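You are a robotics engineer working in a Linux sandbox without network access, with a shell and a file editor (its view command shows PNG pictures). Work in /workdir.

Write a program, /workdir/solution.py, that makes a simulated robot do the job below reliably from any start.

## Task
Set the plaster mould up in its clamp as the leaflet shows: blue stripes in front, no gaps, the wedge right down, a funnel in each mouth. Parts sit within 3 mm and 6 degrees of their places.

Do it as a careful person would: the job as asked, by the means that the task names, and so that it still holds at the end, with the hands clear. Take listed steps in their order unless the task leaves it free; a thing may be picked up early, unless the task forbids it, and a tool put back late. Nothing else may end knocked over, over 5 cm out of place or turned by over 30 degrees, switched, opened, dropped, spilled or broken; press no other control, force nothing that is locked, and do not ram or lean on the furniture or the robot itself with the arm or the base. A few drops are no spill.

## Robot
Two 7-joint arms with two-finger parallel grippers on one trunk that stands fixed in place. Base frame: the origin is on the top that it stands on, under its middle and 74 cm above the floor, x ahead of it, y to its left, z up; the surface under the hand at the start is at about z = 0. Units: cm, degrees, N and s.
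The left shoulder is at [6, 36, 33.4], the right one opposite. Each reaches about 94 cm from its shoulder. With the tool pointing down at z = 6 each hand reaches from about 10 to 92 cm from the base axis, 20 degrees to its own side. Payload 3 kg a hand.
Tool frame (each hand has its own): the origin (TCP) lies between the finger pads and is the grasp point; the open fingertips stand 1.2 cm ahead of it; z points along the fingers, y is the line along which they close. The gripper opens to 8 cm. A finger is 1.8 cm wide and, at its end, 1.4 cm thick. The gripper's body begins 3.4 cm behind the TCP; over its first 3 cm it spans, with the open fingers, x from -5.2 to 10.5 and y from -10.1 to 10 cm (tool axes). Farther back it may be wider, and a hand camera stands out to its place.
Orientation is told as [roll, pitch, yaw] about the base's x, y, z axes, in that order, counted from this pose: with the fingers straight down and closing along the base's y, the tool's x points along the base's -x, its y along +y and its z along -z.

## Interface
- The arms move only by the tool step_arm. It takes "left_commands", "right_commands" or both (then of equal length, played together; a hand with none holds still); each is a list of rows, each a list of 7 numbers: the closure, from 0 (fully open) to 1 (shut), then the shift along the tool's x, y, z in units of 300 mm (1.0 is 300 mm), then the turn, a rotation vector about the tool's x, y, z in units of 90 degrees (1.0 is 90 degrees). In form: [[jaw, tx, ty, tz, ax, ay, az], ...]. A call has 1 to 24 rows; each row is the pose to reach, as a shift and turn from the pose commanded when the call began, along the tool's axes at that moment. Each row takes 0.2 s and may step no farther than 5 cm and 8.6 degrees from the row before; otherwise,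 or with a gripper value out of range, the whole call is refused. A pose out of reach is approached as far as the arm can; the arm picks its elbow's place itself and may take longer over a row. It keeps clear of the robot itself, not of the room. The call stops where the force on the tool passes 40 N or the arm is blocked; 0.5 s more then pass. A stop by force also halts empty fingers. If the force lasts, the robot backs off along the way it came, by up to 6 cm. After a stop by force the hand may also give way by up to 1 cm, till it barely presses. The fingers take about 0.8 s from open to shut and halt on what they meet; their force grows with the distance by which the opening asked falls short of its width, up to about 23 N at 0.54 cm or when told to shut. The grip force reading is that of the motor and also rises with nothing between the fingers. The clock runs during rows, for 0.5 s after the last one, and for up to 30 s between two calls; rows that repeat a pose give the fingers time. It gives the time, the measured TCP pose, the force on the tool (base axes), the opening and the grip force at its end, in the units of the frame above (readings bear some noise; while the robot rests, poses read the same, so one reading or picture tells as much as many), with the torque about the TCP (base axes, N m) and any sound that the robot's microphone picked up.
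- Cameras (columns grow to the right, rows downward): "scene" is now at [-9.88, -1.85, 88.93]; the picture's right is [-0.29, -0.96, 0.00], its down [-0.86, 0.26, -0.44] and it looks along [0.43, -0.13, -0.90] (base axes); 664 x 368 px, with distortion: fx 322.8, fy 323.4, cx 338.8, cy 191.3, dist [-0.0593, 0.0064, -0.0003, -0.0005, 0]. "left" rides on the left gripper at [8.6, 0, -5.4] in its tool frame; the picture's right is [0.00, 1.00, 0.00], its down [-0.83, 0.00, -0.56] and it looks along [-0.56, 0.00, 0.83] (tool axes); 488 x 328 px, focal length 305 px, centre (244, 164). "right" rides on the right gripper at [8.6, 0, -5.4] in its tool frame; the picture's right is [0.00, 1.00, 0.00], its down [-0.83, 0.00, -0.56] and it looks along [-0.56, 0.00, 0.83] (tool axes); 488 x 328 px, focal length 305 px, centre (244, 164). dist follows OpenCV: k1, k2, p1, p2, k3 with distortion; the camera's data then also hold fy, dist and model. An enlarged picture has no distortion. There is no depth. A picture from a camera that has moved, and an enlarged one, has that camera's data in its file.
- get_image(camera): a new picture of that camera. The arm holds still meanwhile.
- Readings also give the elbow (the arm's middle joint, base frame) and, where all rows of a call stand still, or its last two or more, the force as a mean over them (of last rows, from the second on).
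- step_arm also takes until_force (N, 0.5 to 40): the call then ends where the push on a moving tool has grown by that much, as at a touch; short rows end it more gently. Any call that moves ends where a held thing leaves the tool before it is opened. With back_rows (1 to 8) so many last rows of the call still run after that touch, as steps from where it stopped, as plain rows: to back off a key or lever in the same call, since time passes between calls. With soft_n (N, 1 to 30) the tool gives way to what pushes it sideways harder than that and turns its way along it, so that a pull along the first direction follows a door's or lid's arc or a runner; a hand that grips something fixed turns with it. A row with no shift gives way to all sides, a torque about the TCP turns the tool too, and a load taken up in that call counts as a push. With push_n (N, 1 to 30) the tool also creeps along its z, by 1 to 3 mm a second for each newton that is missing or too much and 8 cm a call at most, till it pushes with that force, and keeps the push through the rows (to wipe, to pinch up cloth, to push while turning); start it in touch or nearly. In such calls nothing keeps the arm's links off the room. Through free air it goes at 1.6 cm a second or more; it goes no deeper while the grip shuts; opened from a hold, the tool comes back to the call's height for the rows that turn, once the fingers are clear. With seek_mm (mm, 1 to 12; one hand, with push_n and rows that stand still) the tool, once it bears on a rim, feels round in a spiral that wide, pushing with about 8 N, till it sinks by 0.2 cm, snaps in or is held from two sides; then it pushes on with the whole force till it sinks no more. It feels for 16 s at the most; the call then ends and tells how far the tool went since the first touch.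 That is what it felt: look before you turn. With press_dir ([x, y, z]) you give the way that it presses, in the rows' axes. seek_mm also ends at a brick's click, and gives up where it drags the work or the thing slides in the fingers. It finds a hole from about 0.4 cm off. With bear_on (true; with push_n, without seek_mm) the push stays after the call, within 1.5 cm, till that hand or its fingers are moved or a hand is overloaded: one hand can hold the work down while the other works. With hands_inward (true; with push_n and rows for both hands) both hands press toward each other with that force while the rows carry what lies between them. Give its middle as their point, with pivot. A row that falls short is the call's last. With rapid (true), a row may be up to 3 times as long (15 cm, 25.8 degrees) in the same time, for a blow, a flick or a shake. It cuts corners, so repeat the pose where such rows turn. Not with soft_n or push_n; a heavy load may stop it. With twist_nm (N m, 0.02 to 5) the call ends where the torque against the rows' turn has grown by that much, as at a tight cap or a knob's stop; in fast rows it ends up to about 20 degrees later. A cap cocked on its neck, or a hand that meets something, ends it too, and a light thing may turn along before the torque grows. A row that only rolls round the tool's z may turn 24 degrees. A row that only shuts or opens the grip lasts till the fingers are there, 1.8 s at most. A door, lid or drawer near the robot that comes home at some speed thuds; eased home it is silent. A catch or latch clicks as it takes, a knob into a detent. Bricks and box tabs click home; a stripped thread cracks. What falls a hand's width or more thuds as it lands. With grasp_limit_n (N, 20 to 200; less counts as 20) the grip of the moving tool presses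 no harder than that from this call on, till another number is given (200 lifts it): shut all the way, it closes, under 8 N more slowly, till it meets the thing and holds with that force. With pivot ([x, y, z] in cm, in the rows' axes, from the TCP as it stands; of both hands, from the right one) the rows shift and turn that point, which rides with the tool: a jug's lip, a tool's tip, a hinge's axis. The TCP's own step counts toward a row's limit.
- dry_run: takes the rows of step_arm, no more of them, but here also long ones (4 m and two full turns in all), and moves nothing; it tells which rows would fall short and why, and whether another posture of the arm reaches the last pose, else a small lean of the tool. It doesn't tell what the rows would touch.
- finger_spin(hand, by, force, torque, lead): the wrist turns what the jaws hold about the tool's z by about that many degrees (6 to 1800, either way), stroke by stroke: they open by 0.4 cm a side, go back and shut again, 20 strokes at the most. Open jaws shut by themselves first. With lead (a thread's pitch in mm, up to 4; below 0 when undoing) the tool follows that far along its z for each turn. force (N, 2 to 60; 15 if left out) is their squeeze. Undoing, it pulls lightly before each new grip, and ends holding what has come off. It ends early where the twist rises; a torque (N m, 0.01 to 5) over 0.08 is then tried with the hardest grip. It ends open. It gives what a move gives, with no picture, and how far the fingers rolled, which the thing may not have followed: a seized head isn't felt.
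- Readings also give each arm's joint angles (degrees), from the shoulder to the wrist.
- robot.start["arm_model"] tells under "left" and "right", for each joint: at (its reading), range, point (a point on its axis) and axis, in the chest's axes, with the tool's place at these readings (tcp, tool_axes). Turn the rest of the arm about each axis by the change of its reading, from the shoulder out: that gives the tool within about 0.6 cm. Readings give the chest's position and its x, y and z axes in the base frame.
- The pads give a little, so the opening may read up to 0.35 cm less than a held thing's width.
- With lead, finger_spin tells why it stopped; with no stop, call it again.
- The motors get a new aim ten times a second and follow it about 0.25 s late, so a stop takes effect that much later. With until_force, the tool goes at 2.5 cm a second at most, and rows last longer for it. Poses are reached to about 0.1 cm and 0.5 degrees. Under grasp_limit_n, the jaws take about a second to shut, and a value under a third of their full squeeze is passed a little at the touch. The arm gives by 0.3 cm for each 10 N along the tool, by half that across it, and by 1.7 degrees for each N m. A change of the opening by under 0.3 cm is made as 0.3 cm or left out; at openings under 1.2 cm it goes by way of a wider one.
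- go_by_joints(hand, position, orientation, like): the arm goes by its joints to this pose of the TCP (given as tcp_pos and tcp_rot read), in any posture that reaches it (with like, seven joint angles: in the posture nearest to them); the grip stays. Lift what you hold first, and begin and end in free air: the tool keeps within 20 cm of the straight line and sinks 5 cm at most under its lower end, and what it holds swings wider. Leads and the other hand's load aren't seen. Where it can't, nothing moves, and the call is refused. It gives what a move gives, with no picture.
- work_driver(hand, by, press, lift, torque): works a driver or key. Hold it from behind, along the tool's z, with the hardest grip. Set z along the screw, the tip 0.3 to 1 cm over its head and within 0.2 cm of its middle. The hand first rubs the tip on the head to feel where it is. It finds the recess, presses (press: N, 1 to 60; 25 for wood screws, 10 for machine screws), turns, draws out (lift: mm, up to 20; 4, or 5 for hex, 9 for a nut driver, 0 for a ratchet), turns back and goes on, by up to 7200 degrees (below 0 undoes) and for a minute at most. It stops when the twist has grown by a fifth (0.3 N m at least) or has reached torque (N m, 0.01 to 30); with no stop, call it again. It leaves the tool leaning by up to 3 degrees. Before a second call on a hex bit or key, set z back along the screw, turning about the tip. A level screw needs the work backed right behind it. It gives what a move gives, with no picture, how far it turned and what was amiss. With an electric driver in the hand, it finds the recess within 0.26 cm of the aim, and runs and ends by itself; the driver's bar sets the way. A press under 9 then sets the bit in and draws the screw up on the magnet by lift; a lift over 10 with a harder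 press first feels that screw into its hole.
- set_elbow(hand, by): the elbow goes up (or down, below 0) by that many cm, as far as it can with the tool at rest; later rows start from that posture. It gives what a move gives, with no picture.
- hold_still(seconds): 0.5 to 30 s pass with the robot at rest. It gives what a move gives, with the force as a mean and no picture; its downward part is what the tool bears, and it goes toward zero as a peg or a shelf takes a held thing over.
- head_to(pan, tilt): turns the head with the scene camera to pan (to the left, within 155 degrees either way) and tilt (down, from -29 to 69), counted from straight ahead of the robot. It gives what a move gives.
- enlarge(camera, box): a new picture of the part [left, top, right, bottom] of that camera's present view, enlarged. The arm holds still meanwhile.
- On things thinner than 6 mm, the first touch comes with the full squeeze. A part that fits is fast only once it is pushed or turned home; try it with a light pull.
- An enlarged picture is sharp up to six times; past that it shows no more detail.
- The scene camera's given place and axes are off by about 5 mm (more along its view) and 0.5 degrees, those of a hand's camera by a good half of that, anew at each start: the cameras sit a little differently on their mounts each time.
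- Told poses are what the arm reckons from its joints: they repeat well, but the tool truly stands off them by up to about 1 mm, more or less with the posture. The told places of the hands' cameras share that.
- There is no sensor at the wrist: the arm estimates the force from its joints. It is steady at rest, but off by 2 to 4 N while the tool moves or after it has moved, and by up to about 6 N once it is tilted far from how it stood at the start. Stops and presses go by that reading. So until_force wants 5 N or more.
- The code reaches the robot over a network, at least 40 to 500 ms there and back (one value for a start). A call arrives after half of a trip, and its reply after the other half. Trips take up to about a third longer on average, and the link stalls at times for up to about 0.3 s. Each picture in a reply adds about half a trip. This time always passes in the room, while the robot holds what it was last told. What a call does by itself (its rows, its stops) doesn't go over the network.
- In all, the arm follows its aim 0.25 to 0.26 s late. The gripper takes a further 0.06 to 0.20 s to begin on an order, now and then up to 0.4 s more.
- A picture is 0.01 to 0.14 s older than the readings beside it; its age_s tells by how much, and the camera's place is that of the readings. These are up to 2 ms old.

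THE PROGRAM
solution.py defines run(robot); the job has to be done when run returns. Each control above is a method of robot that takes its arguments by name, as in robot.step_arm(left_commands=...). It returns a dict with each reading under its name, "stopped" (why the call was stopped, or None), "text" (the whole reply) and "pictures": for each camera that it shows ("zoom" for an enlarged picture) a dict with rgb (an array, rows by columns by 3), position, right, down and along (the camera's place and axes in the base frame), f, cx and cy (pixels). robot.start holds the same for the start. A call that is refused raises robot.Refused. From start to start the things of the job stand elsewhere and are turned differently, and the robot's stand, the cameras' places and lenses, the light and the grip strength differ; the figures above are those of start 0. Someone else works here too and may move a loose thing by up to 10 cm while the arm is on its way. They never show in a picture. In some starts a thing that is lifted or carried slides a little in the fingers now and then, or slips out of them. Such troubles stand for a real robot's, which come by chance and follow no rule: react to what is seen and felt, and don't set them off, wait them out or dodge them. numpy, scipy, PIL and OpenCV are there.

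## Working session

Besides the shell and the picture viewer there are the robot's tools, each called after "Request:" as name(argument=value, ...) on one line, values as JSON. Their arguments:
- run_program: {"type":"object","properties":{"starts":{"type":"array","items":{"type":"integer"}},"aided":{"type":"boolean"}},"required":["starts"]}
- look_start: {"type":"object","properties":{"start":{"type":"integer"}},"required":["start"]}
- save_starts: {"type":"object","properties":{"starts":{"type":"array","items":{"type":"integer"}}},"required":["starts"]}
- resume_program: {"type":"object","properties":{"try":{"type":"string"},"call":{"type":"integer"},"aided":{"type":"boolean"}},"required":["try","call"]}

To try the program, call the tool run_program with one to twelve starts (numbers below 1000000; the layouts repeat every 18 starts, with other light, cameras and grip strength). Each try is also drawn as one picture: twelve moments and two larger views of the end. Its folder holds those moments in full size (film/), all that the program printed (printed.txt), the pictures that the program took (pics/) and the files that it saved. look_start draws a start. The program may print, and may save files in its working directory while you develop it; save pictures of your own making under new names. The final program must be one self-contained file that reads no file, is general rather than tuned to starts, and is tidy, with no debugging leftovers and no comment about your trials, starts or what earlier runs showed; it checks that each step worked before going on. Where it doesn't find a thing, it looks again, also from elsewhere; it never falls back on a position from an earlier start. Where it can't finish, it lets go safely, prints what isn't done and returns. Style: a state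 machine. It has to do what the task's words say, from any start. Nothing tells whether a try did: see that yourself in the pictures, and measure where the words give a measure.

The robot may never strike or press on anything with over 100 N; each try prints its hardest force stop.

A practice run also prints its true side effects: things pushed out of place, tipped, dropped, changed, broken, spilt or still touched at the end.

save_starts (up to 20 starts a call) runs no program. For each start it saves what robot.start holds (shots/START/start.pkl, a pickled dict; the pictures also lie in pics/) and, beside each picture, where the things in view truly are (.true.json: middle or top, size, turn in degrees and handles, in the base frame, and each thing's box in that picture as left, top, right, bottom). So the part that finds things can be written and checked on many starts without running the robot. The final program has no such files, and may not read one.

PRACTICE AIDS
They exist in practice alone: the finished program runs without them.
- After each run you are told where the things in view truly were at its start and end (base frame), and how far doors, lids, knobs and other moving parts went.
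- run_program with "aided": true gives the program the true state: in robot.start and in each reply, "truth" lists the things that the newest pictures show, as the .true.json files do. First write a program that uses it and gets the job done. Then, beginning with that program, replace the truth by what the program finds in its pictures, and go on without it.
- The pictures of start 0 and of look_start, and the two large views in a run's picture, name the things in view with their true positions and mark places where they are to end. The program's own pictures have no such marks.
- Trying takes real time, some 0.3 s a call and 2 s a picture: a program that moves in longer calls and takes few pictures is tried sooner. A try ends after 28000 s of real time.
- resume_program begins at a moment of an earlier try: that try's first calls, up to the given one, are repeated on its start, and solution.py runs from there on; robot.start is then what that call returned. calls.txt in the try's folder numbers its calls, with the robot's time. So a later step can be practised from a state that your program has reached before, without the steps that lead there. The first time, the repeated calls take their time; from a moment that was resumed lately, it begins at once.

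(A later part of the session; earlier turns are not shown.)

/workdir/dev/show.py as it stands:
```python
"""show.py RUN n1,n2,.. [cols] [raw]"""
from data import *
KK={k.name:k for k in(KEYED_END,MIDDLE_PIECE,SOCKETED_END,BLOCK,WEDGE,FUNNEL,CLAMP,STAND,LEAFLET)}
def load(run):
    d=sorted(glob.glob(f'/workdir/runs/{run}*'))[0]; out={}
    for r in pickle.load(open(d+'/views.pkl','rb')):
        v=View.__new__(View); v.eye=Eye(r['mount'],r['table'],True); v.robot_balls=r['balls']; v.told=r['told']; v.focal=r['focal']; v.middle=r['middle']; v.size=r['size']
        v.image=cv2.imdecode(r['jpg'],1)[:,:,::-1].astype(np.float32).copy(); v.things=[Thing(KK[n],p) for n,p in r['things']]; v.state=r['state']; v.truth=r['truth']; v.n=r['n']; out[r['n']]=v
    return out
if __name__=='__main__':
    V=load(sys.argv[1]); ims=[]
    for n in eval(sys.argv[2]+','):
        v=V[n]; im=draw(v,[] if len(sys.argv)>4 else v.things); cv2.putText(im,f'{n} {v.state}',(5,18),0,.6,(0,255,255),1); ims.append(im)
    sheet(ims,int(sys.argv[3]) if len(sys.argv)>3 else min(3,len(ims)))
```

View /workdir/v/a.png

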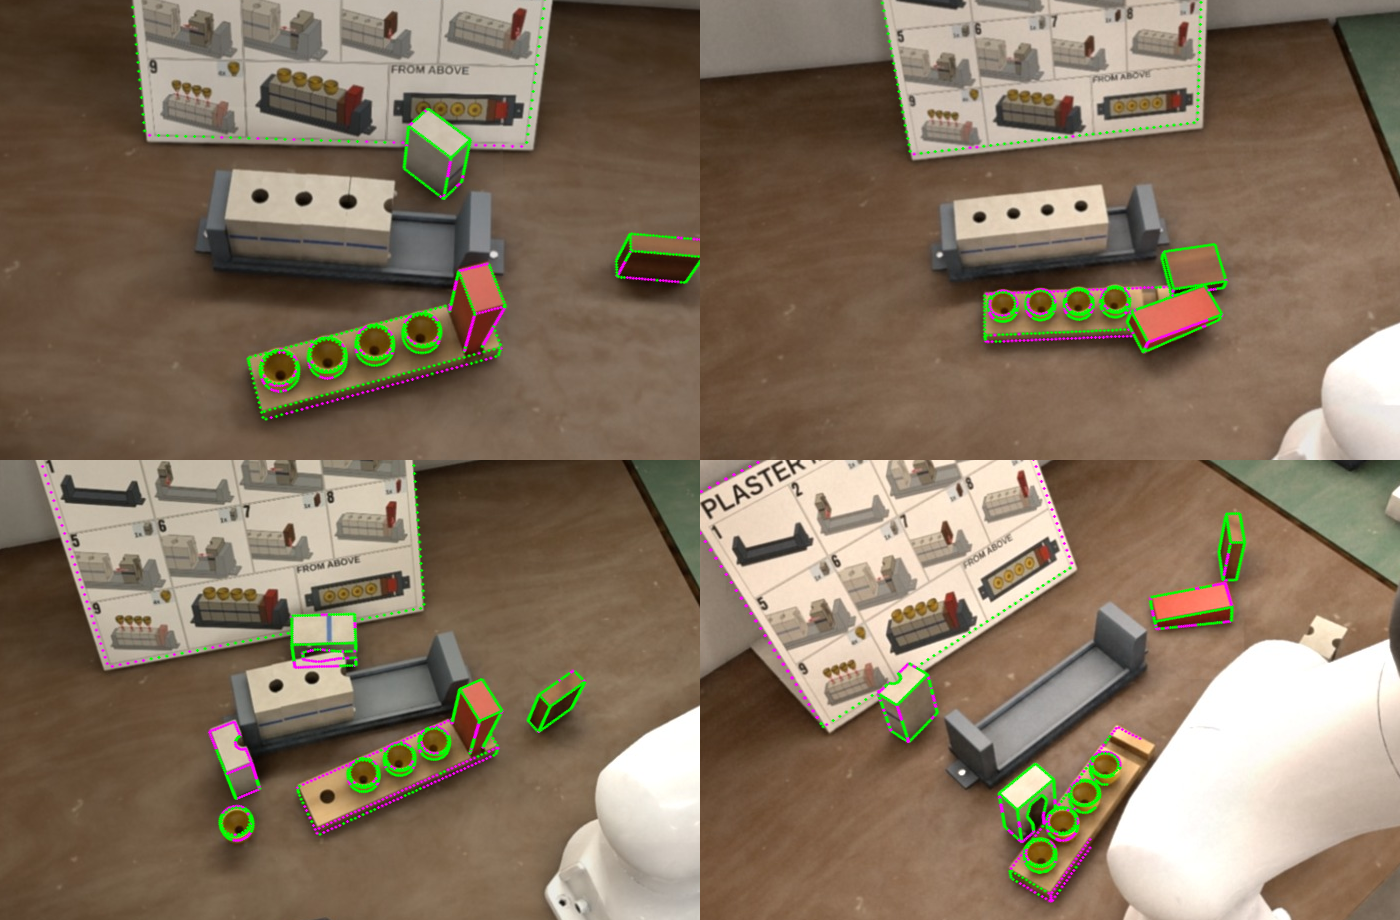

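```bash
cd /workdir; wc src/*.py; cat src/60_planning.py
```

```text
   147    638   5459 src/10_geometry.py
    80    507   4470 src/20_kinematics.py
    85    487   4261 src/30_shapes.py
   118    628   4874 src/35_parts.py
   231   1528  12646 src/40_vision.py
   243   1842  14850 src/45_finding.py
    48    392   2814 src/50_body.py
   130    599   5915 src/55_robot.py
   296   2111  17624 src/60_planning.py
   255   1738  14426 src/65_bench.py
   431   2066  20549 src/70_job.py
  2064  12536 107888 total
# ---------------------------------------------------------------- planning

HOVER, SLIDE, SAFE_GAP, TIGHT_GAP, STEEPEST = 9.0, 1.5, 1.5, 0.3, 62
UPWARD = np.array([0, 2, 5, HOVER])[:, None] * EZ
CARRYING_HEIGHTS, COMFORT = (3.2, 5.3, 8, 11, 12.5, 15, 18), 20


def awkwardness(poses):
    """Cost of tool poses by how far the fingers lean and their closing line slopes; infinite where it is too far."""
    lean = np.degrees(np.arccos(np.clip(-poses[..., 2, 2], -1, 1)))
    slope = np.degrees(np.arcsin(np.clip(np.abs(poses[..., 2, 1]), 0, 1)))
    return np.where((lean < STEEPEST) & (slope < 40), (lean / 30) ** 2 + (slope / 8) ** 2, np.inf)


@dataclass
class Grasps:
    """Ways to hold a thing: tool poses in its frame, its width there, how far the jaws open for it and how poor each is."""
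    poses: np.ndarray
    widths: np.ndarray
    openings: np.ndarray
    costs: np.ndarray


def grasps_of(kind, *families):
    """Each family is a closing axis, a width, the play of the open jaws and grasp points with their costs.

    It costs more if the hand's camera then sees the thing end-on and cannot tell how it turns in the jaws.
    """
    rows = []
    for axis, width, play, points in families:
        for sign, angle in itertools.product((1, -1), range(0, 360, 5)):
            z = turn(unit(axis), angle) @ unit(np.cross(axis, np.cross(axis, EZ)))
            rotation = np.transpose([np.cross(sign * unit(axis), z), sign * unit(axis), z])
            rows += [(frame(point, rotation), width, min(FULLY_OPEN, width + play), cost) for *point, cost in points]
    poses, widths, openings, costs = map(np.array, zip(*rows))
    across_sight = unit(np.cross(kind.shape.centre - (poses @ HAND_CAMERA)[:, :3, 3], poses[:, :3, 1]))
    end_on = np.maximum(0, 0.5 - np.ptp(across_sight @ kind.shape.corners.T, axis=1) / (2 * kind.shape.radius))
    free = hand_boxes(FULLY_OPEN).gap(poses, kind.boxes) > 0.65
    return Grasps(poses[free], widths[free], openings[free], (costs + 25 * end_on)[free])


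def slab_grasps(kind, thickness, height):
    side = max(0.5, thickness / 2 - 1.1)
    levels = ((height - 2.1, 0.0), (height - 1.5, 0.3), (height - 0.9, 1.0), (height - 0.2, 2.5),
              (height / 2, 0.0), (2.1, 0.0), (1.2, 0.5))
    return grasps_of(kind, (EY, WIDTH, 2.0, [(x, 0, z, cost + abs(x)) for x in (-side, 0, side) for z, cost in levels]),
                     (EX, thickness, 2.0, [(0, y, z, cost + 2) for y in (-1.9, 1.9) for z, cost in levels]))


GRASPS = {
    KEYED_END: slab_grasps(KEYED_END, END, HEIGHT), SOCKETED_END: slab_grasps(SOCKETED_END, END, HEIGHT),
    MIDDLE_PIECE: slab_grasps(MIDDLE_PIECE, MIDDLE, HEIGHT), BLOCK: slab_grasps(BLOCK, PAD, 7.0),
    WEDGE: grasps_of(WEDGE, (EY, 4.4, 1.6, [((1.56 + z / 8) * (0.5 + share), 0, z, abs(z - 8.4) / 3 + 2 * abs(share))
                                            for share in (-0.4, -0.2, 0, 0.2, 0.4) for z in (1.4, 3.0, 4.7, 6.5, 8.4, 9.3, 10.1)]),
                     (EX + WEDGE_SLANT, 2.3, 2.4, [(1.15, y, 5.8, 2 + abs(y)) for y in (-1, 0, 1)])),
    FUNNEL: grasps_of(FUNNEL, *((turn(EZ, yaw) @ EY, 3.5, 1.2, [(0, 0, 3.2, 0.0), (0, 0, 3.7, 0.4), (0, 0, 4.2, 2.0)])
                                for yaw in range(0, 180, 10))),
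}


@dataclass
class Transfer:
    """How a hand takes a thing to a goal pose, or with no width pushes it there, and its postures above both."""
    hand: Hand
    thing: Thing
    grasp: np.ndarray = None
    width: float = 0.0
    opening: float = 0.0
    goal: np.ndarray = None
    above_thing: np.ndarray = None
    above_goal: np.ndarray = None
    cost: float = 0.0
    final: bool = False


def cheapest(transfers, good_enough=2.5):
    best = None
    for transfer in filter(None, transfers):
        best = transfer if best is None or transfer.cost < best.cost else best
        if best.cost < good_enough:
            break
    return best


class Planner:
    """Finds grasps, postures and ways for one hand among the things as they stand."""

    def __init__(self, hand, other_angles, things, limits):
        self.hand, self.chain, self.estimates = hand, hand.chain, {}
        self.other_arm = arm_balls(hand.other.chain, other_angles) + (0, 0, 0, 2 * SAFE_GAP)
        self.on_table = Boxes.joined(thing.boxes for thing in things)
        surroundings = [limits, hand_boxes(FULLY_OPEN).at(hand.other.chain.tool_pose(other_angles))]
        self.for_hand = Boxes.joined(surroundings + [thing.boxes.grown(2.5 * (thing.kind is ARM_BASE)) for thing in things])
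        self.for_arm = Boxes.joined(surroundings + [thing.boxes for thing in things if thing is not hand.base])

    def hand_gap(self, poses, boxes):
        to_other_arm = boxes.gap_to_points(apply(inverse(poses), self.other_arm[:, :3])) - self.other_arm[:, 3]
        return np.minimum(boxes.gap(poses, self.for_hand), to_other_arm.min(-1))

    def arm_gap(self, angles):
        balls = arm_balls(self.chain, angles)
        shoulder, wrist = balls[..., :4, :], balls[..., -3:, :]
        to_itself = np.minimum(ball_gap(wrist, shoulder), gap_to_balls(self.hand.base.boxes, wrist)) - SAFE_GAP
        return np.min([gap_to_balls(self.for_arm, balls), ball_gap(balls, self.other_arm), to_itself], 0)

    def crowding(self, poses, openings, shifts):
        """Cost of tool poses by the room that the hand has there and at the shifts from there; infinite with too little."""
        gaps = np.zeros(len(poses))
        for opening in np.unique(openings):
            chosen = openings == opening
            gaps[chosen] = np.min([self.hand_gap(shifted(poses[chosen], shift), hand_boxes(opening)) for shift in shifts], 0)
        return np.where(gaps > TIGHT_GAP, 2 * np.maximum(0, SAFE_GAP - gaps) ** 2, np.inf)

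    def strain(self, angles):
        """How awkward postures are: twisted out of the arm's plane, stretched, folded, or near the ends of the joints."""
        near_end, elbow = np.maximum(0, COMFORT - self.chain.slack(angles)) / 8, angles[..., 3]
        extreme = np.maximum(0, 62 - elbow) / 10 + np.maximum(0, elbow - 162) / 2.5
        return (angles[..., 2] / 60) ** 2 + (angles[..., 4] / 70) ** 2 + extreme ** 2 + (near_end ** 2).sum(-1)

    def follow(self, angles, *goals):
        """The posture in which the arm would end if its tool went straight to the goals in turn, or None."""
        starts, postures = [self.chain.tool_pose(angles), *goals], [angles]
        for pose in (pose for start, goal in zip(starts, goals) for pose in way_between(start, goal, 5)):
            postures.append(self.chain.steered(postures[-1], pose))
            if postures[-1] is None or np.abs(postures[-1] - postures[-2]).max() > 25:
                return None
        postures = np.array(postures[1:])
        return postures[-1] if self.chain.slack(postures).min() > 3 and self.arm_gap(postures).min() > 0 else None

    def above(self, pose, height=HOVER):
        """The cost and the posture of the easiest way to be above the pose and go straight down to it."""
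        if self.hand.shuns(pose) or self.hand.shuns(raised(pose, height)):
            return np.inf, None
        options = self.chain.postures(pose)
        options = options[self.chain.slack(options).min(1) > 3]
        gaps = self.arm_gap(options) if len(options) else np.zeros(0)
        options, gaps = options[gaps > 0.5], gaps[gaps > 0.5]
        costs = self.strain(options) + np.abs(options - self.hand.angles).max(1, initial=0) / 150 + np.maximum(0, 4 - gaps) / 2
        for i in np.argsort(costs)[:12:4]:
            upper = self.follow(options[i], raised(pose, height))
            if upper is not None:
                return (costs[i] + self.strain(upper)) / 2 + np.maximum(0, 4 - self.arm_gap(upper)), upper
        return np.inf, None

    def estimate(self, pose):
        """The cost of being above the pose, taken from a pose next to it where that is known."""
        key = (*np.rint(pose[:3, 3] / 3), *np.rint(pose[:3, 1:3].ravel() * 8))
        if key not in self.estimates:
            self.estimates[key] = self.above(pose)[0]
        return self.estimates[key]

    def transfer(self, thing, goals, lead, held=None):
        """The best way to take the thing to one of the goals (pose, cost), coming down a lead beside it, or None."""
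        grasps = held or GRASPS[thing.kind]
        picks = thing.pose @ grasps.poses
        pick_costs = np.zeros(len(picks)) if held else grasps.costs + awkwardness(picks)
        usable = np.flatnonzero(np.isfinite(pick_costs))
        if not held:
            pick_costs[usable] += self.crowding(picks[usable], grasps.openings[usable], UPWARD)
        goals = [(pose @ symmetry, cost) for pose, cost in goals for symmetry in symmetries(thing.kind)]
        poses, goal_costs = map(np.array, zip(*goals))
        leaning = frame(rotation=poses[:, None, :3, :3] @ grasps.poses[usable, :3, :3])
        totals = goal_costs[:, None] + pick_costs[usable] + awkwardness(leaning)
        order = np.argsort(totals, axis=None)[:min(4000, np.isfinite(totals).sum())]
        goal_of, grasp_of, totals = order // len(usable), usable[order % len(usable)], totals.ravel()[order]
        places = poses[goal_of] @ grasps.poses[grasp_of]
        totals += self.crowding(places, grasps.openings[grasp_of], [0 * lead, *(UPWARD + lead)])
        totals += self.crowding(places, grasps.widths[grasp_of], [0 * lead, lead]) / 2
        best, bound = None, np.inf
        for n in np.argsort(totals)[:np.isfinite(totals).sum()]:
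            i, place = grasp_of[n], shifted(places[n], lead)
            rough = totals[n] + (0 if held or totals[n] >= bound else self.estimate(picks[i]))
            if rough < bound and rough + self.estimate(place) < bound:
                (pick_cost, start), (place_cost, end) = (0, None) if held else self.above(picks[i]), self.above(place, HOVER + SLIDE)
                if totals[n] + pick_cost + place_cost < bound:
                    bound = totals[n] + pick_cost + place_cost
                    best = Transfer(self.hand, thing, grasps.poses[i], grasps.widths[i], grasps.openings[i],
                                    poses[goal_of[n]], start, end, bound)
        return best

    def path(self, start, end):
        return start + np.linspace(0, 1, 3 + int(np.abs(end - start).max() / 2.5))[:, None] * (end - start)

    def route(self, goal, boxes):
        """Postures through which the arm swings to the goal without touching anything, or None."""
        start = self.hand.angles
        ends = np.array([start, goal])
        hand_margin = min(SAFE_GAP, self.hand_gap(self.chain.tool_pose(ends), boxes).min() - 0.2)
        arm_margin = min(SAFE_GAP, self.arm_gap(ends).min() - 0.2)

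        def free(a, b):
            path = self.path(a, b)
            return (not self.hand.balks_at(path) and self.arm_gap(path).min() > arm_margin
                    and self.hand_gap(self.chain.tool_pose(path), boxes).min() > hand_margin)

        for stops in itertools.chain([[start, goal]], self.detours(start, goal), self.wanderings(start, goal, free)):
            if all(free(a, b) for a, b in zip(stops, stops[1:])):
                return [leg for a, b in zip(stops, stops[1:]) for leg in self.legs(a, b)]
        return None

    def detours(self, start, goal):
        """Ways that lead up, across and down again, the shortest first."""
        def stations(angles, other):
            pose, towards = self.chain.tool_pose(np.array([angles, other]))
            higher = [self.follow(angles, raised(pose, height)) for height in (7, 16)]
            ways = [[]] + [[posture] for posture in higher]
            if higher[0] is not None:
                across = (towards - pose)[:3, 3] * (1, 1, 0)
                ways += [[higher[0], self.follow(higher[0], shifted(pose, 7 * EZ + share * across))] for share in (0.5, 1)]
            aloft = np.array([np.clip(self.chain.bearing(pose[:3, 3]), -90, 50), -15, 0, 115, 0, 80, angles[6]])
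            return [way for way in ways + [[higher[0], aloft], [aloft]]
                    if not any(stop is None or self.hand.shuns(self.chain.tool_pose(stop)) for stop in way)]

        def length(stops):
            highest = self.chain.tool_pose(np.array(stops))[:, 2, 3].max()
            return sum(np.abs(b - a).max() + 15 for a, b in zip(stops, stops[1:])) + 5 * highest

        ways = itertools.product(stations(start, goal), stations(goal, start))
        yield from sorted(([start, *up, *down[::-1], goal] for up, down in ways), key=length)

    def wanderings(self, start, goal, free):
        """Ways found by growing random trees of postures from both ends until they meet."""
        dice, trees = np.random.default_rng(len(self.hand.refused)), ([[start]], [[goal]])
        low, high = self.chain.limits.T + [[10], [-10]]

        def nearest(tree, posture):
            return min(tree, key=lambda way: np.abs(way[-1] - posture).sum())

        for side in (0, 1) * 300:
            aim = np.clip(dice.dirichlet([0.7] * 3) @ [start, goal, ASIDE] + dice.normal(0, 20, 7), low, high)
            way = nearest(trees[side], aim)
            stop = way[-1] + (aim - way[-1]) * min(1, 20 / np.abs(aim - way[-1]).max())
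            if free(way[-1], stop):
                trees[side].append(way + [stop])
                rest = nearest(trees[1 - side], stop)
                if free(stop, rest[-1]):
                    stops = (way + [stop] + rest[::-1])[::1 - 2 * side]
                    for i in range(len(stops) - 2, 0, -1):
                        if free(stops[i - 1], stops[i + 1]):
                            del stops[i]
                    yield stops

    def low_way(self, move, goal, boxes):
        """Poses that carry a thing to above the goal low over the table, and round other things if they can; or None."""
        start, shares = self.hand.pose, np.linspace(0, 1, 40)[:, None]
        turning = frame(rotation=self.chain.tool_pose(self.hand.angles + shares * (move.above_goal - self.hand.angles))[:, :3, :3])
        corners = apply(turning @ inverse(move.grasp), move.thing.kind.shape.corners)
        bends = np.random.default_rng(0).normal(0, 1, (40, 2, 3)) * np.linspace(0, 14, 40)[:, None, None]
        lines = start[:3, 3] + shares * (goal - start)[:3, 3] + np.sin(np.pi * shares * (1, 2)) @ bends
        lines[..., 2] = -corners[..., 2].min(1)
        poses, heights = shifted(turning, lines), np.full(lines.shape[:2], np.inf)
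        margin = min(SAFE_GAP, self.hand_gap(raised(np.array([start, goal]), HOVER), boxes).min() - 0.2)
        for height in CARRYING_HEIGHTS:
            blocked = np.isinf(heights)
            heights[blocked] = np.where(self.hand_gap(raised(poses[blocked], height), boxes) > margin, height, np.inf)
        heights = maximum_filter1d(heights, 3)
        room = self.on_table.gap_to_points(lines + corners.mean(1)) - move.thing.kind.shape.radius
        risks = (heights + 10 * np.clip(1 - room / 3, 0, 1)) * (0.3 + np.linalg.norm(np.gradient(lines, axis=1), axis=2))
        for i in np.argsort(risks.sum(1))[:min(6, np.isfinite(heights).all(1).sum())]:
            stops = shifted(poses[i], heights[i, :, None] * EZ)
            way = np.concatenate([way_between(a, b, 2.5) for a, b in zip([start, *stops], stops)])
            if self.hand_gap(stops, boxes).min() > margin and self.follow(self.hand.angles, *stops, goal) is not None:
                return way
        return None

    def legs(self, start, end):
        """A swing cut into parts on which the tool keeps near the straight line, as the robot asks."""
        points = self.chain.tool_pose(self.path(start, end))[:, :3, 3]
        line = np.linspace(points[0], points[-1], len(points))
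        if np.linalg.norm(points - line, axis=1).max() < 12 and points[:, 2].min() > line[:, 2].min() - 3:
            return [end]
        return self.legs(start, (start + end) / 2) + self.legs((start + end) / 2, end)

    def stances(self, poses, costs, height):
        """Of the tool poses, those that the hand can come down to from the height, each with its posture there, the best first."""
        ways = [(cost + strain, pose, posture) for pose, cost in zip(poses, costs) if np.isfinite(cost)
                for strain, posture in [self.above(pose, height)] if posture is not None]
        return [way[1:] for way in sorted(ways, key=lambda way: way[0])]

    def viewpoints(self, target, sights):
        """Postures that aim the hand's camera at the target from the sights (bearing, elevation, range, cost), the best first."""
        bearing, elevation, reach, costs = np.transpose(sights)
        level = turn(EZ, bearing) @ EX
        along = -(np.cos(np.radians(elevation))[:, None] * level + np.sin(np.radians(elevation))[:, None] * EZ)
        right = np.cross(level, EZ)
        cameras = frame(target - reach[:, None] * along, np.stack([right, np.cross(along, right), along], -1))
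        poses = cameras @ inverse(HAND_CAMERA)
        free = self.hand_gap(poses, hand_boxes(FULLY_OPEN)) > SAFE_GAP + 0.5
        return [posture for _, posture in self.stances(poses, np.where(free, costs, np.inf), 0)]

    def pushes(self, point, yaws, stroke=np.zeros(3)):
        """Poses and postures that put the shut fingertips at the point, with room for a stroke, the best first."""
        rotations = [turn(EZ, yaw) @ turn(EY, lean) @ TOOL_DOWN for yaw in yaws for lean in (0, -18, 18, -35, 35)]
        poses = frame(point, rotations) @ frame(-FINGERTIP * EZ)
        shifts = np.concatenate([share * stroke + UPWARD for share in (0, 0.5, 1)])
        return self.stances(poses, 3 * awkwardness(poses) + self.crowding(poses, np.zeros(len(poses)), shifts), HOVER)
```

```bash
cd /workdir; cat src/65_bench.py; cat dev/s6.py dev/scene.py
```

```text
# ---------------------------------------------------------------- the leaflet's steps and what stands on the table

@dataclass(eq=False)
class Step:
    """How one part goes into the clamp."""
    kind: Kind
    place: np.ndarray                  # in the clamp's frame
    lead: float = 0.8                  # it comes down this far to the right of its place,
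    slant: float = 0.15                # and this much farther for each cm of height
    play: float = 0.45                 # how far above its aim it may come to a stop


MOULD = 2 * END + 3 * MIDDLE
STEPS = [
    Step(KEYED_END, frame((END / 2, 0, FLOOR))),
    *(Step(MIDDLE_PIECE, frame((END + (i + 0.5) * MIDDLE, 0, FLOOR))) for i in range(3)),
    Step(SOCKETED_END, frame((MOULD - END / 2, 0, FLOOR))),
    Step(BLOCK, frame((MOULD + PAD / 2, 0, FLOOR)), slant=0.05),
    Step(WEDGE, frame((MOULD + PAD, 0, FLOOR)), lead=0.05, slant=0.06, play=2.0),
    *(Step(FUNNEL, frame((END + i * MIDDLE, 0, FLOOR + HEIGHT - FUNNEL_SPOUT[-1][1])), lead=0.0, slant=0.0) for i in range(4)),
]
# The ways up in which a part may be put aside to be taken anew, with their costs.
RESTS = {**{kind: ((EZ, 0), (EX, 12), (-EX, 12)) for kind in MOULD_KINDS}, BLOCK: ((EZ, 0), (EX, 12)),
         WEDGE: ((-WEDGE_SLANT, 0), (EX, 0)), FUNNEL: ((EZ, 0), (FUNNEL_SIDE, 2), ((1, 0, -0.25), 12))}
FAIR = 12  # a transfer that costs less is not worth a search for a detour
CLEARLY, FAINT = 0.55, 0.45  # how well pictures must agree with a find
TABLE_TOP, CHANNEL = (-5, 150, -150, 150, -5, 0), Boxes.spanning((0, MOULD + PAD + 1.5, -2.7, 2.7, FLOOR, 20))
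CLUTTER = Thing(plain_kind("unknown things", "", [brick(-5, 75, -150, 150, 0, 11.5)], spacing=50), frame())


def family(kind):
    """The two mould ends cannot be told apart from afar."""
    return KEYED_END if kind in ENDS else kind


class Bench:
    """What is known to stand on the table."""

    def __init__(self, rig):
        self.body = [Thing(MAST, frame()), *(hand.base for hand in rig.hands)]
        self.clamp, self.surveyed = None, False
        self.props, self.loose, self.done, self.dismissed = [], [], [], []

    def placed(self, step):
        return Thing(step.kind, self.clamp.pose @ step.place)

    def assembly(self):
        return [self.clamp, *map(self.placed, self.done)] if self.clamp else []

    def things(self, but=None):
        return [thing for thing in self.body + self.assembly() + self.props + self.loose if thing is not but]

    def steps_left(self):
        return [step for step in STEPS if step not in self.done]

    def missing(self):
        needed = Counter(family(step.kind) for step in self.steps_left())
        return list((needed - Counter(family(thing.kind) for thing in self.loose)).elements())

    def area(self):
        return np.array([TABLE[0], self.clamp.centre[1] + np.array([-55, 55])])

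    def fences(self):
        """The spans of the wall and of the neighbouring workplaces."""
        if not self.clamp:
            return []
        x, y, _ = self.clamp.centre
        return [(x + 33, 150, -150, 150, 0, 150), (-5, 150, y + 60, 200, 0, 20), (-5, 150, -200, y - 60, 0, 20)]

    def planner(self, hand, but=None, other_angles=None):
        """A planner that keeps off the table, the fences and all things but one."""
        things, limits = self.things(but) + [CLUTTER] * (not self.surveyed), Boxes.spanning(TABLE_TOP, *self.fences())
        return Planner(hand, hand.other.aside if other_angles is None else other_angles, things, limits)

    def intruders(self, step):
        """The loose things in or on the clamp, first the one nearest to the step's place."""
        channel = CHANNEL.at(self.clamp.pose)
        inside = [thing for thing in self.loose if thing.kind.boxes.gap(thing.pose, channel)[0] < 0]
        return sorted(inside, key=lambda thing: np.linalg.norm(thing.centre - self.placed(step).centre))

    def doubt(self, step):
        """Count the step's part as loose again, so that it is examined."""
        self.done.remove(step)
        self.loose.append(self.placed(step))

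    def dismiss(self, thing):
        self.loose.remove(thing)
        self.dismissed.append(thing)

    def credit(self, thing):
        """How far to trust a find: less each time that a close look has not borne out the same."""
        return 0.75 ** sum(np.abs(thing.extent - other.extent).max() < 1 for other in self.dismissed)

    def take_stock(self, views):
        """Forget what the pictures no longer show, and add the missing things that they show clearly."""
        for things in (self.props, self.loose):
            things[:] = [thing for thing in things if agreement(thing, views, self.things(but=thing)) > 0.5]
        for step in self.steps_left()[:1]:
            if family(step.kind) in self.missing():
                self.loose += self.fallen_in(step, views)
        for things, kinds, bar in ((self.props, [LEAFLET], FAINT), (self.loose, self.missing(), CLEARLY), (self.props, [STAND], FAINT)):
            wanted = [kind for kind in kinds if all(prop.kind is not kind for prop in self.props)]
            things += discover(views, wanted, self.area(), self.things(), bar, self.credit)

    def hunt(self, views):
        """Add the missing things that lie askew or are only faintly seen."""
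        for kind in self.missing():
            self.loose += tumbled(views, kind, self.area(), self.things(), self.credit)
        self.loose += discover(views, self.missing(), self.area(), self.things(), FAINT, self.credit)

    def fallen_in(self, step, views):
        """The step's part, if it stands in the clamp at or next to its place."""
        cover = self.things()
        starts = [Thing(step.kind, self.placed(step).pose @ frame((x, 0, z))) for x in (0, step.lead) for z in (0, 0.8)]
        fits = [fit(start, views, cover, ANY_WAY) for start in starts]
        score, best = max(((agreement(thing, views, cover), thing) for thing in fits), key=lambda pair: pair[0])
        return [best] if score > 0.6 and not overlap(best, self.loose) else []

    def refine(self, views, but):
        """Correct the places of the things that close pictures show well."""
        for thing in self.props + self.loose:
            cover = self.things(but=thing)
            if thing is not but and thing.kind is not LEAFLET and any(view.shows(thing.centre) for view in views):
                better = fit(thing, views, cover)
                if agreement(better, views, cover, enough=1.0) > 0.7:
                    thing.pose = better.pose

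    def align_assembly(self, views):
        """Correct the clamp's place, with all that is in it, to how the pictures show it."""
        cover = self.body + self.props + self.loose
        motion = alignment(self.assembly(), views, cover, NUDGED, (0.4, 0.25, 0.15))
        self.clamp.pose = shifted(self.clamp.pose, apply(motion, self.clamp.centre) - self.clamp.centre)

    def amiss(self, views):
        """The steps whose parts the pictures show out of place; in the closed mould only the stripe marks a piece."""
        self.align_assembly(views)
        parts = self.assembly()

        def sound(part):
            cover = [thing for thing in self.body + self.props + parts if thing is not part]
            if part.kind in MOULD_KINDS:
                return sum(stripe_shows(part, view, cover) for view in views) >= 0
            found = fit(part, views, cover, ANY_WAY, (0.4, 0.25, 0.15))
            return in_place(found, part, views[0], 0.5) and agreement(found, views, cover) > 0.35

        return [step for step, part in zip(self.done, parts[1:]) if not sound(part)]

    def free_rests(self, thing, hand, count=5):
        """Poses, with costs, in which the hand could put the thing aside on the table."""
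        x, y, _ = self.clamp.centre
        spots = np.stack(np.meshgrid(np.arange(12, x + 8, 2), np.arange(y - 32, y + 33, 2), [0.0]), -1).reshape(-1, 3)
        room = Boxes.joined(other.boxes for other in self.things(but=thing)).gap_to_points(spots + EZ)
        reach = np.linalg.norm(spots[:, :2] - hand.chain.shoulder[:2], axis=1)
        costs = np.maximum(0, 12 - room) / 2 + np.maximum(0, np.abs(reach - 52) - 14) / 3 + np.maximum(0, 22 - spots[:, 0]) / 3
        chosen = []
        for i in np.argsort(costs):
            if room[i] > thing.kind.shape.radius + 0.5 and all(np.linalg.norm(spots[i] - spots[j]) > 8 for j in chosen):
                chosen.append(i)
        return [(frame(spots[i], turn(EZ, yaw)) @ resting(thing.kind, up), costs[i] + cost)
                for i in chosen[:count] for yaw in range(0, 360, 45) for up, cost in RESTS[thing.kind]]

    def to_place(self, hand, thing, step, held=None):
        """A transfer of the thing into the clamp, or None; held is the grasp if the hand has the thing already."""
        goal, lead = self.placed(step).pose, step.lead * self.clamp.pose[:3, 0]
        transfer = self.planner(hand, but=thing).transfer(thing, [(goal, 0)], lead, held)
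        return transfer and replace(transfer, final=True)

    def to_rest(self, hand, thing, held=None):
        """Transfers that put the thing aside in different ways, the easiest first."""
        planner, rests = self.planner(hand, but=thing), self.free_rests(thing, hand)
        while rests and (plan := planner.transfer(thing, rests, np.zeros(3), held)):
            yield plan
            rests = [(pose, cost) for pose, cost in rests if distance(pose, plan.goal) > 7 or all(
                angle_between(pose @ symmetry, plan.goal) > 60 for symmetry in symmetries(thing.kind))]

    def shoves(self, hand, thing):
        """Transfers that push a hemmed-in thing along the table, first those that win most room on the shortest way."""
        planner, corners = self.planner(hand, but=thing), apply(thing.pose, thing.kind.shape.corners)
        others = Boxes.joined([Boxes.spanning(*self.fences()), *(other.boxes for other in self.things(but=thing))])
        own_yaw = angle_about(EZ, EX, thing.pose[:3, np.abs(thing.pose[2, :3]).argmin()])
        yaws = np.r_[own_yaw + np.arange(0, 360, 90), heading(self.clamp.pose) + np.arange(0, 360, 45)]
        strokes = np.concatenate([length * turn(EZ, yaws) @ EX for length in (4, 8, 13)])
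        costs = np.linalg.norm(strokes, axis=1) / 4 + np.maximum(0, 12 - others.gap_to_points(thing.centre + strokes))
        for i, height in itertools.product(np.argsort(costs, kind="stable"), (0.7, 2.7)):
            stroke, way = strokes[i], unit(strokes[i])
            gaps = thing.kind.boxes.gap(shifted(thing.pose, np.linspace(0, 1, 12)[:, None] * stroke), others)
            if gaps.min() > min(gaps[0], 1.0) - 0.4 and corners[:, 2].max() > height + 0.7:
                behind = thing.centre + (((corners - thing.centre) @ way).min() - 2) * way
                for pose, posture in planner.pushes((*behind[:2], height), yaws, stroke + way):
                    if hand_boxes(0).gap(shifted(pose, UPWARD), thing.boxes).min() > TIGHT_GAP:
                        yield Transfer(hand, thing, inverse(thing.pose) @ pose, goal=shifted(thing.pose, stroke),
                                       above_thing=posture, cost=costs[i])
                        break

    def onward(self, move, step, regrip):
        """The way on for a thing that is held otherwise than planned: to its goal, or else aside to be taken anew."""
        hand, thing = move.hand, move.thing
        held = Grasps(*(np.array([value]) for value in (move.grasp, move.width, move.opening, 0.0)))
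        if move.final:
            same = None if regrip else self.to_place(hand, thing, step, held)
        else:
            same = self.planner(hand, but=thing).transfer(thing, [(move.goal, 0)], np.zeros(3), held)
        return same or next(self.to_rest(hand, thing, held), None)

    def plan(self, hands, things, step):
        """The next transfer for the step: one of the things into the clamp, or else a part aside so that this can follow."""
        def direct():
            return cheapest(self.to_place(hand, thing, step) for thing in things for hand in hands)

        def takeable():
            return direct() or not asides and any(next(self.to_rest(hand, thing), None) for thing in things for hand in hands)

        def helps(move, test=direct):
            now, move.thing.pose = move.thing.pose, move.goal
            helpful = test()
            move.thing.pose = now
            return helpful

        def hinder(*others):
            loose, self.loose = self.loose, [thing for thing in self.loose if thing not in others]
            freed, self.loose = takeable(), loose
            return freed

        def moves(thing):
            return sorted((move for hand in hands for move in itertools.islice(self.to_rest(hand, thing), 4)), key=lambda m: m.cost)

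        def shoves(things):
            found = (move for thing in things for hand in hands for move in itertools.islice(self.shoves(hand, thing), 3))
            return sorted(found, key=lambda move: move.cost)

        for intruder in self.intruders(step)[:1]:
            if intruder not in things:
                return cheapest(moves(intruder)) or cheapest(shoves([intruder]))
            things = [intruder]
        found = direct()
        if found and found.cost < FAIR:
            return found
        asides, ways = [move for thing in things for move in moves(thing)], [(found.cost, found)] if found else []
        for move in asides:
            if sequel := helps(move):
                ways.append((move.cost / 2 + sequel.cost + 2, move))
                if sequel.cost < FAIR:
                    break
        if ways:
            return min(ways, key=lambda way: way[0])[1]
        sites = np.array([thing.centre for thing in (*things, self.placed(step))])
        gaps = {other: other.boxes.gap_to_points(sites).min() for other in self.loose if other not in things}
        near = sorted((other for other in gaps if gaps[other] < 13), key=gaps.get)
        for other in itertools.chain(filter(hinder, near), near) if near and hinder(*near) else ():
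            if clearings := [move for move in moves(other) if all(distance(move.goal, thing.pose) > 11 for thing in (other, *things))]:
                return next(filter(helps, clearings), clearings[0])
        if asides:
            return cheapest(asides)
        pushes = shoves(things)
        return next((move for move in pushes if helps(move, takeable)), cheapest(pushes))
from scene import *
def why(run,ndone,n=99999):
    rig,B,V=scene(run,n,ndone); st=STEPS[ndone]
    print(run,[(x.kind.name[:4],*x.centre.round(1).tolist()) for x in B.things()[3:] if x.kind is not FUNNEL][:1],[(x.kind.name[:4],*x.centre.round(1).tolist()) for x in B.props+B.loose if x.kind is not FUNNEL])
    return rig,B,V,st
def diag(rig,B,t):
    for h in rig.hands:
        P=B.planner(h,but=t); g=GRASPS[t.kind]; picks=t.pose@g.poses; c=g.costs+awkwardness(picks); u=np.flatnonzero(np.isfinite(c))
        gp=np.min([P.hand_gap(shifted(picks[u],s),hand_boxes(7.6)) for s in UPWARD],0)
        cr=P.crowding(picks[u],g.openings[u],UPWARD); ok=u[np.isfinite(cr)]
        print('  ',h.side,t.kind.name,len(u),'free',len(ok),'gap',gp.max().round(2),'reach',sum(P.above(picks[i])[1] is not None for i in ok[:60]),'shoves',[(m.goal[:2,3].round().tolist(),round(m.cost,1)) for m in itertools.islice(B.shoves(h,t),2)])
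if __name__=='__main__':
  ims=[]
  for run,nd in (('023_start38',4),('023_start44',5),('023_start45',3),('023_start76',0)):
    rig,B,V,st=why(run,nd)
    for t in B.loose:
        if family(t.kind) is family(st.kind): diag(rig,B,t); c=t.centre
    v=[v for v in V.values() if v.size[0]>1000][-1]; im=draw(v,B.props+B.loose); x,y=v.project(B.clamp.centre[None])[0].astype(int)
    ims.append(cv2.resize(im[max(0,y-230):y+230,max(0,x-350):x+350],(700,460)))
  sheet(ims,2)
from p1 import *
from show import load
def scene(run,n,ndone):
    V=load(run); n=min(V,key=lambda k:abs(k-n)); th=V[n].things; rig=FR(); B=Bench(rig); B.clamp=th[0]; B.surveyed=True; B.done=STEPS[:ndone]
    B.props=[t for t in th if t.kind in(LEAFLET,STAND)]; B.loose=[t for t in th[1+ndone:] if t.kind not in(LEAFLET,STAND)]
    for h in rig.hands: h.make_way_for(B.clamp.centre)
    return rig,B,V
```

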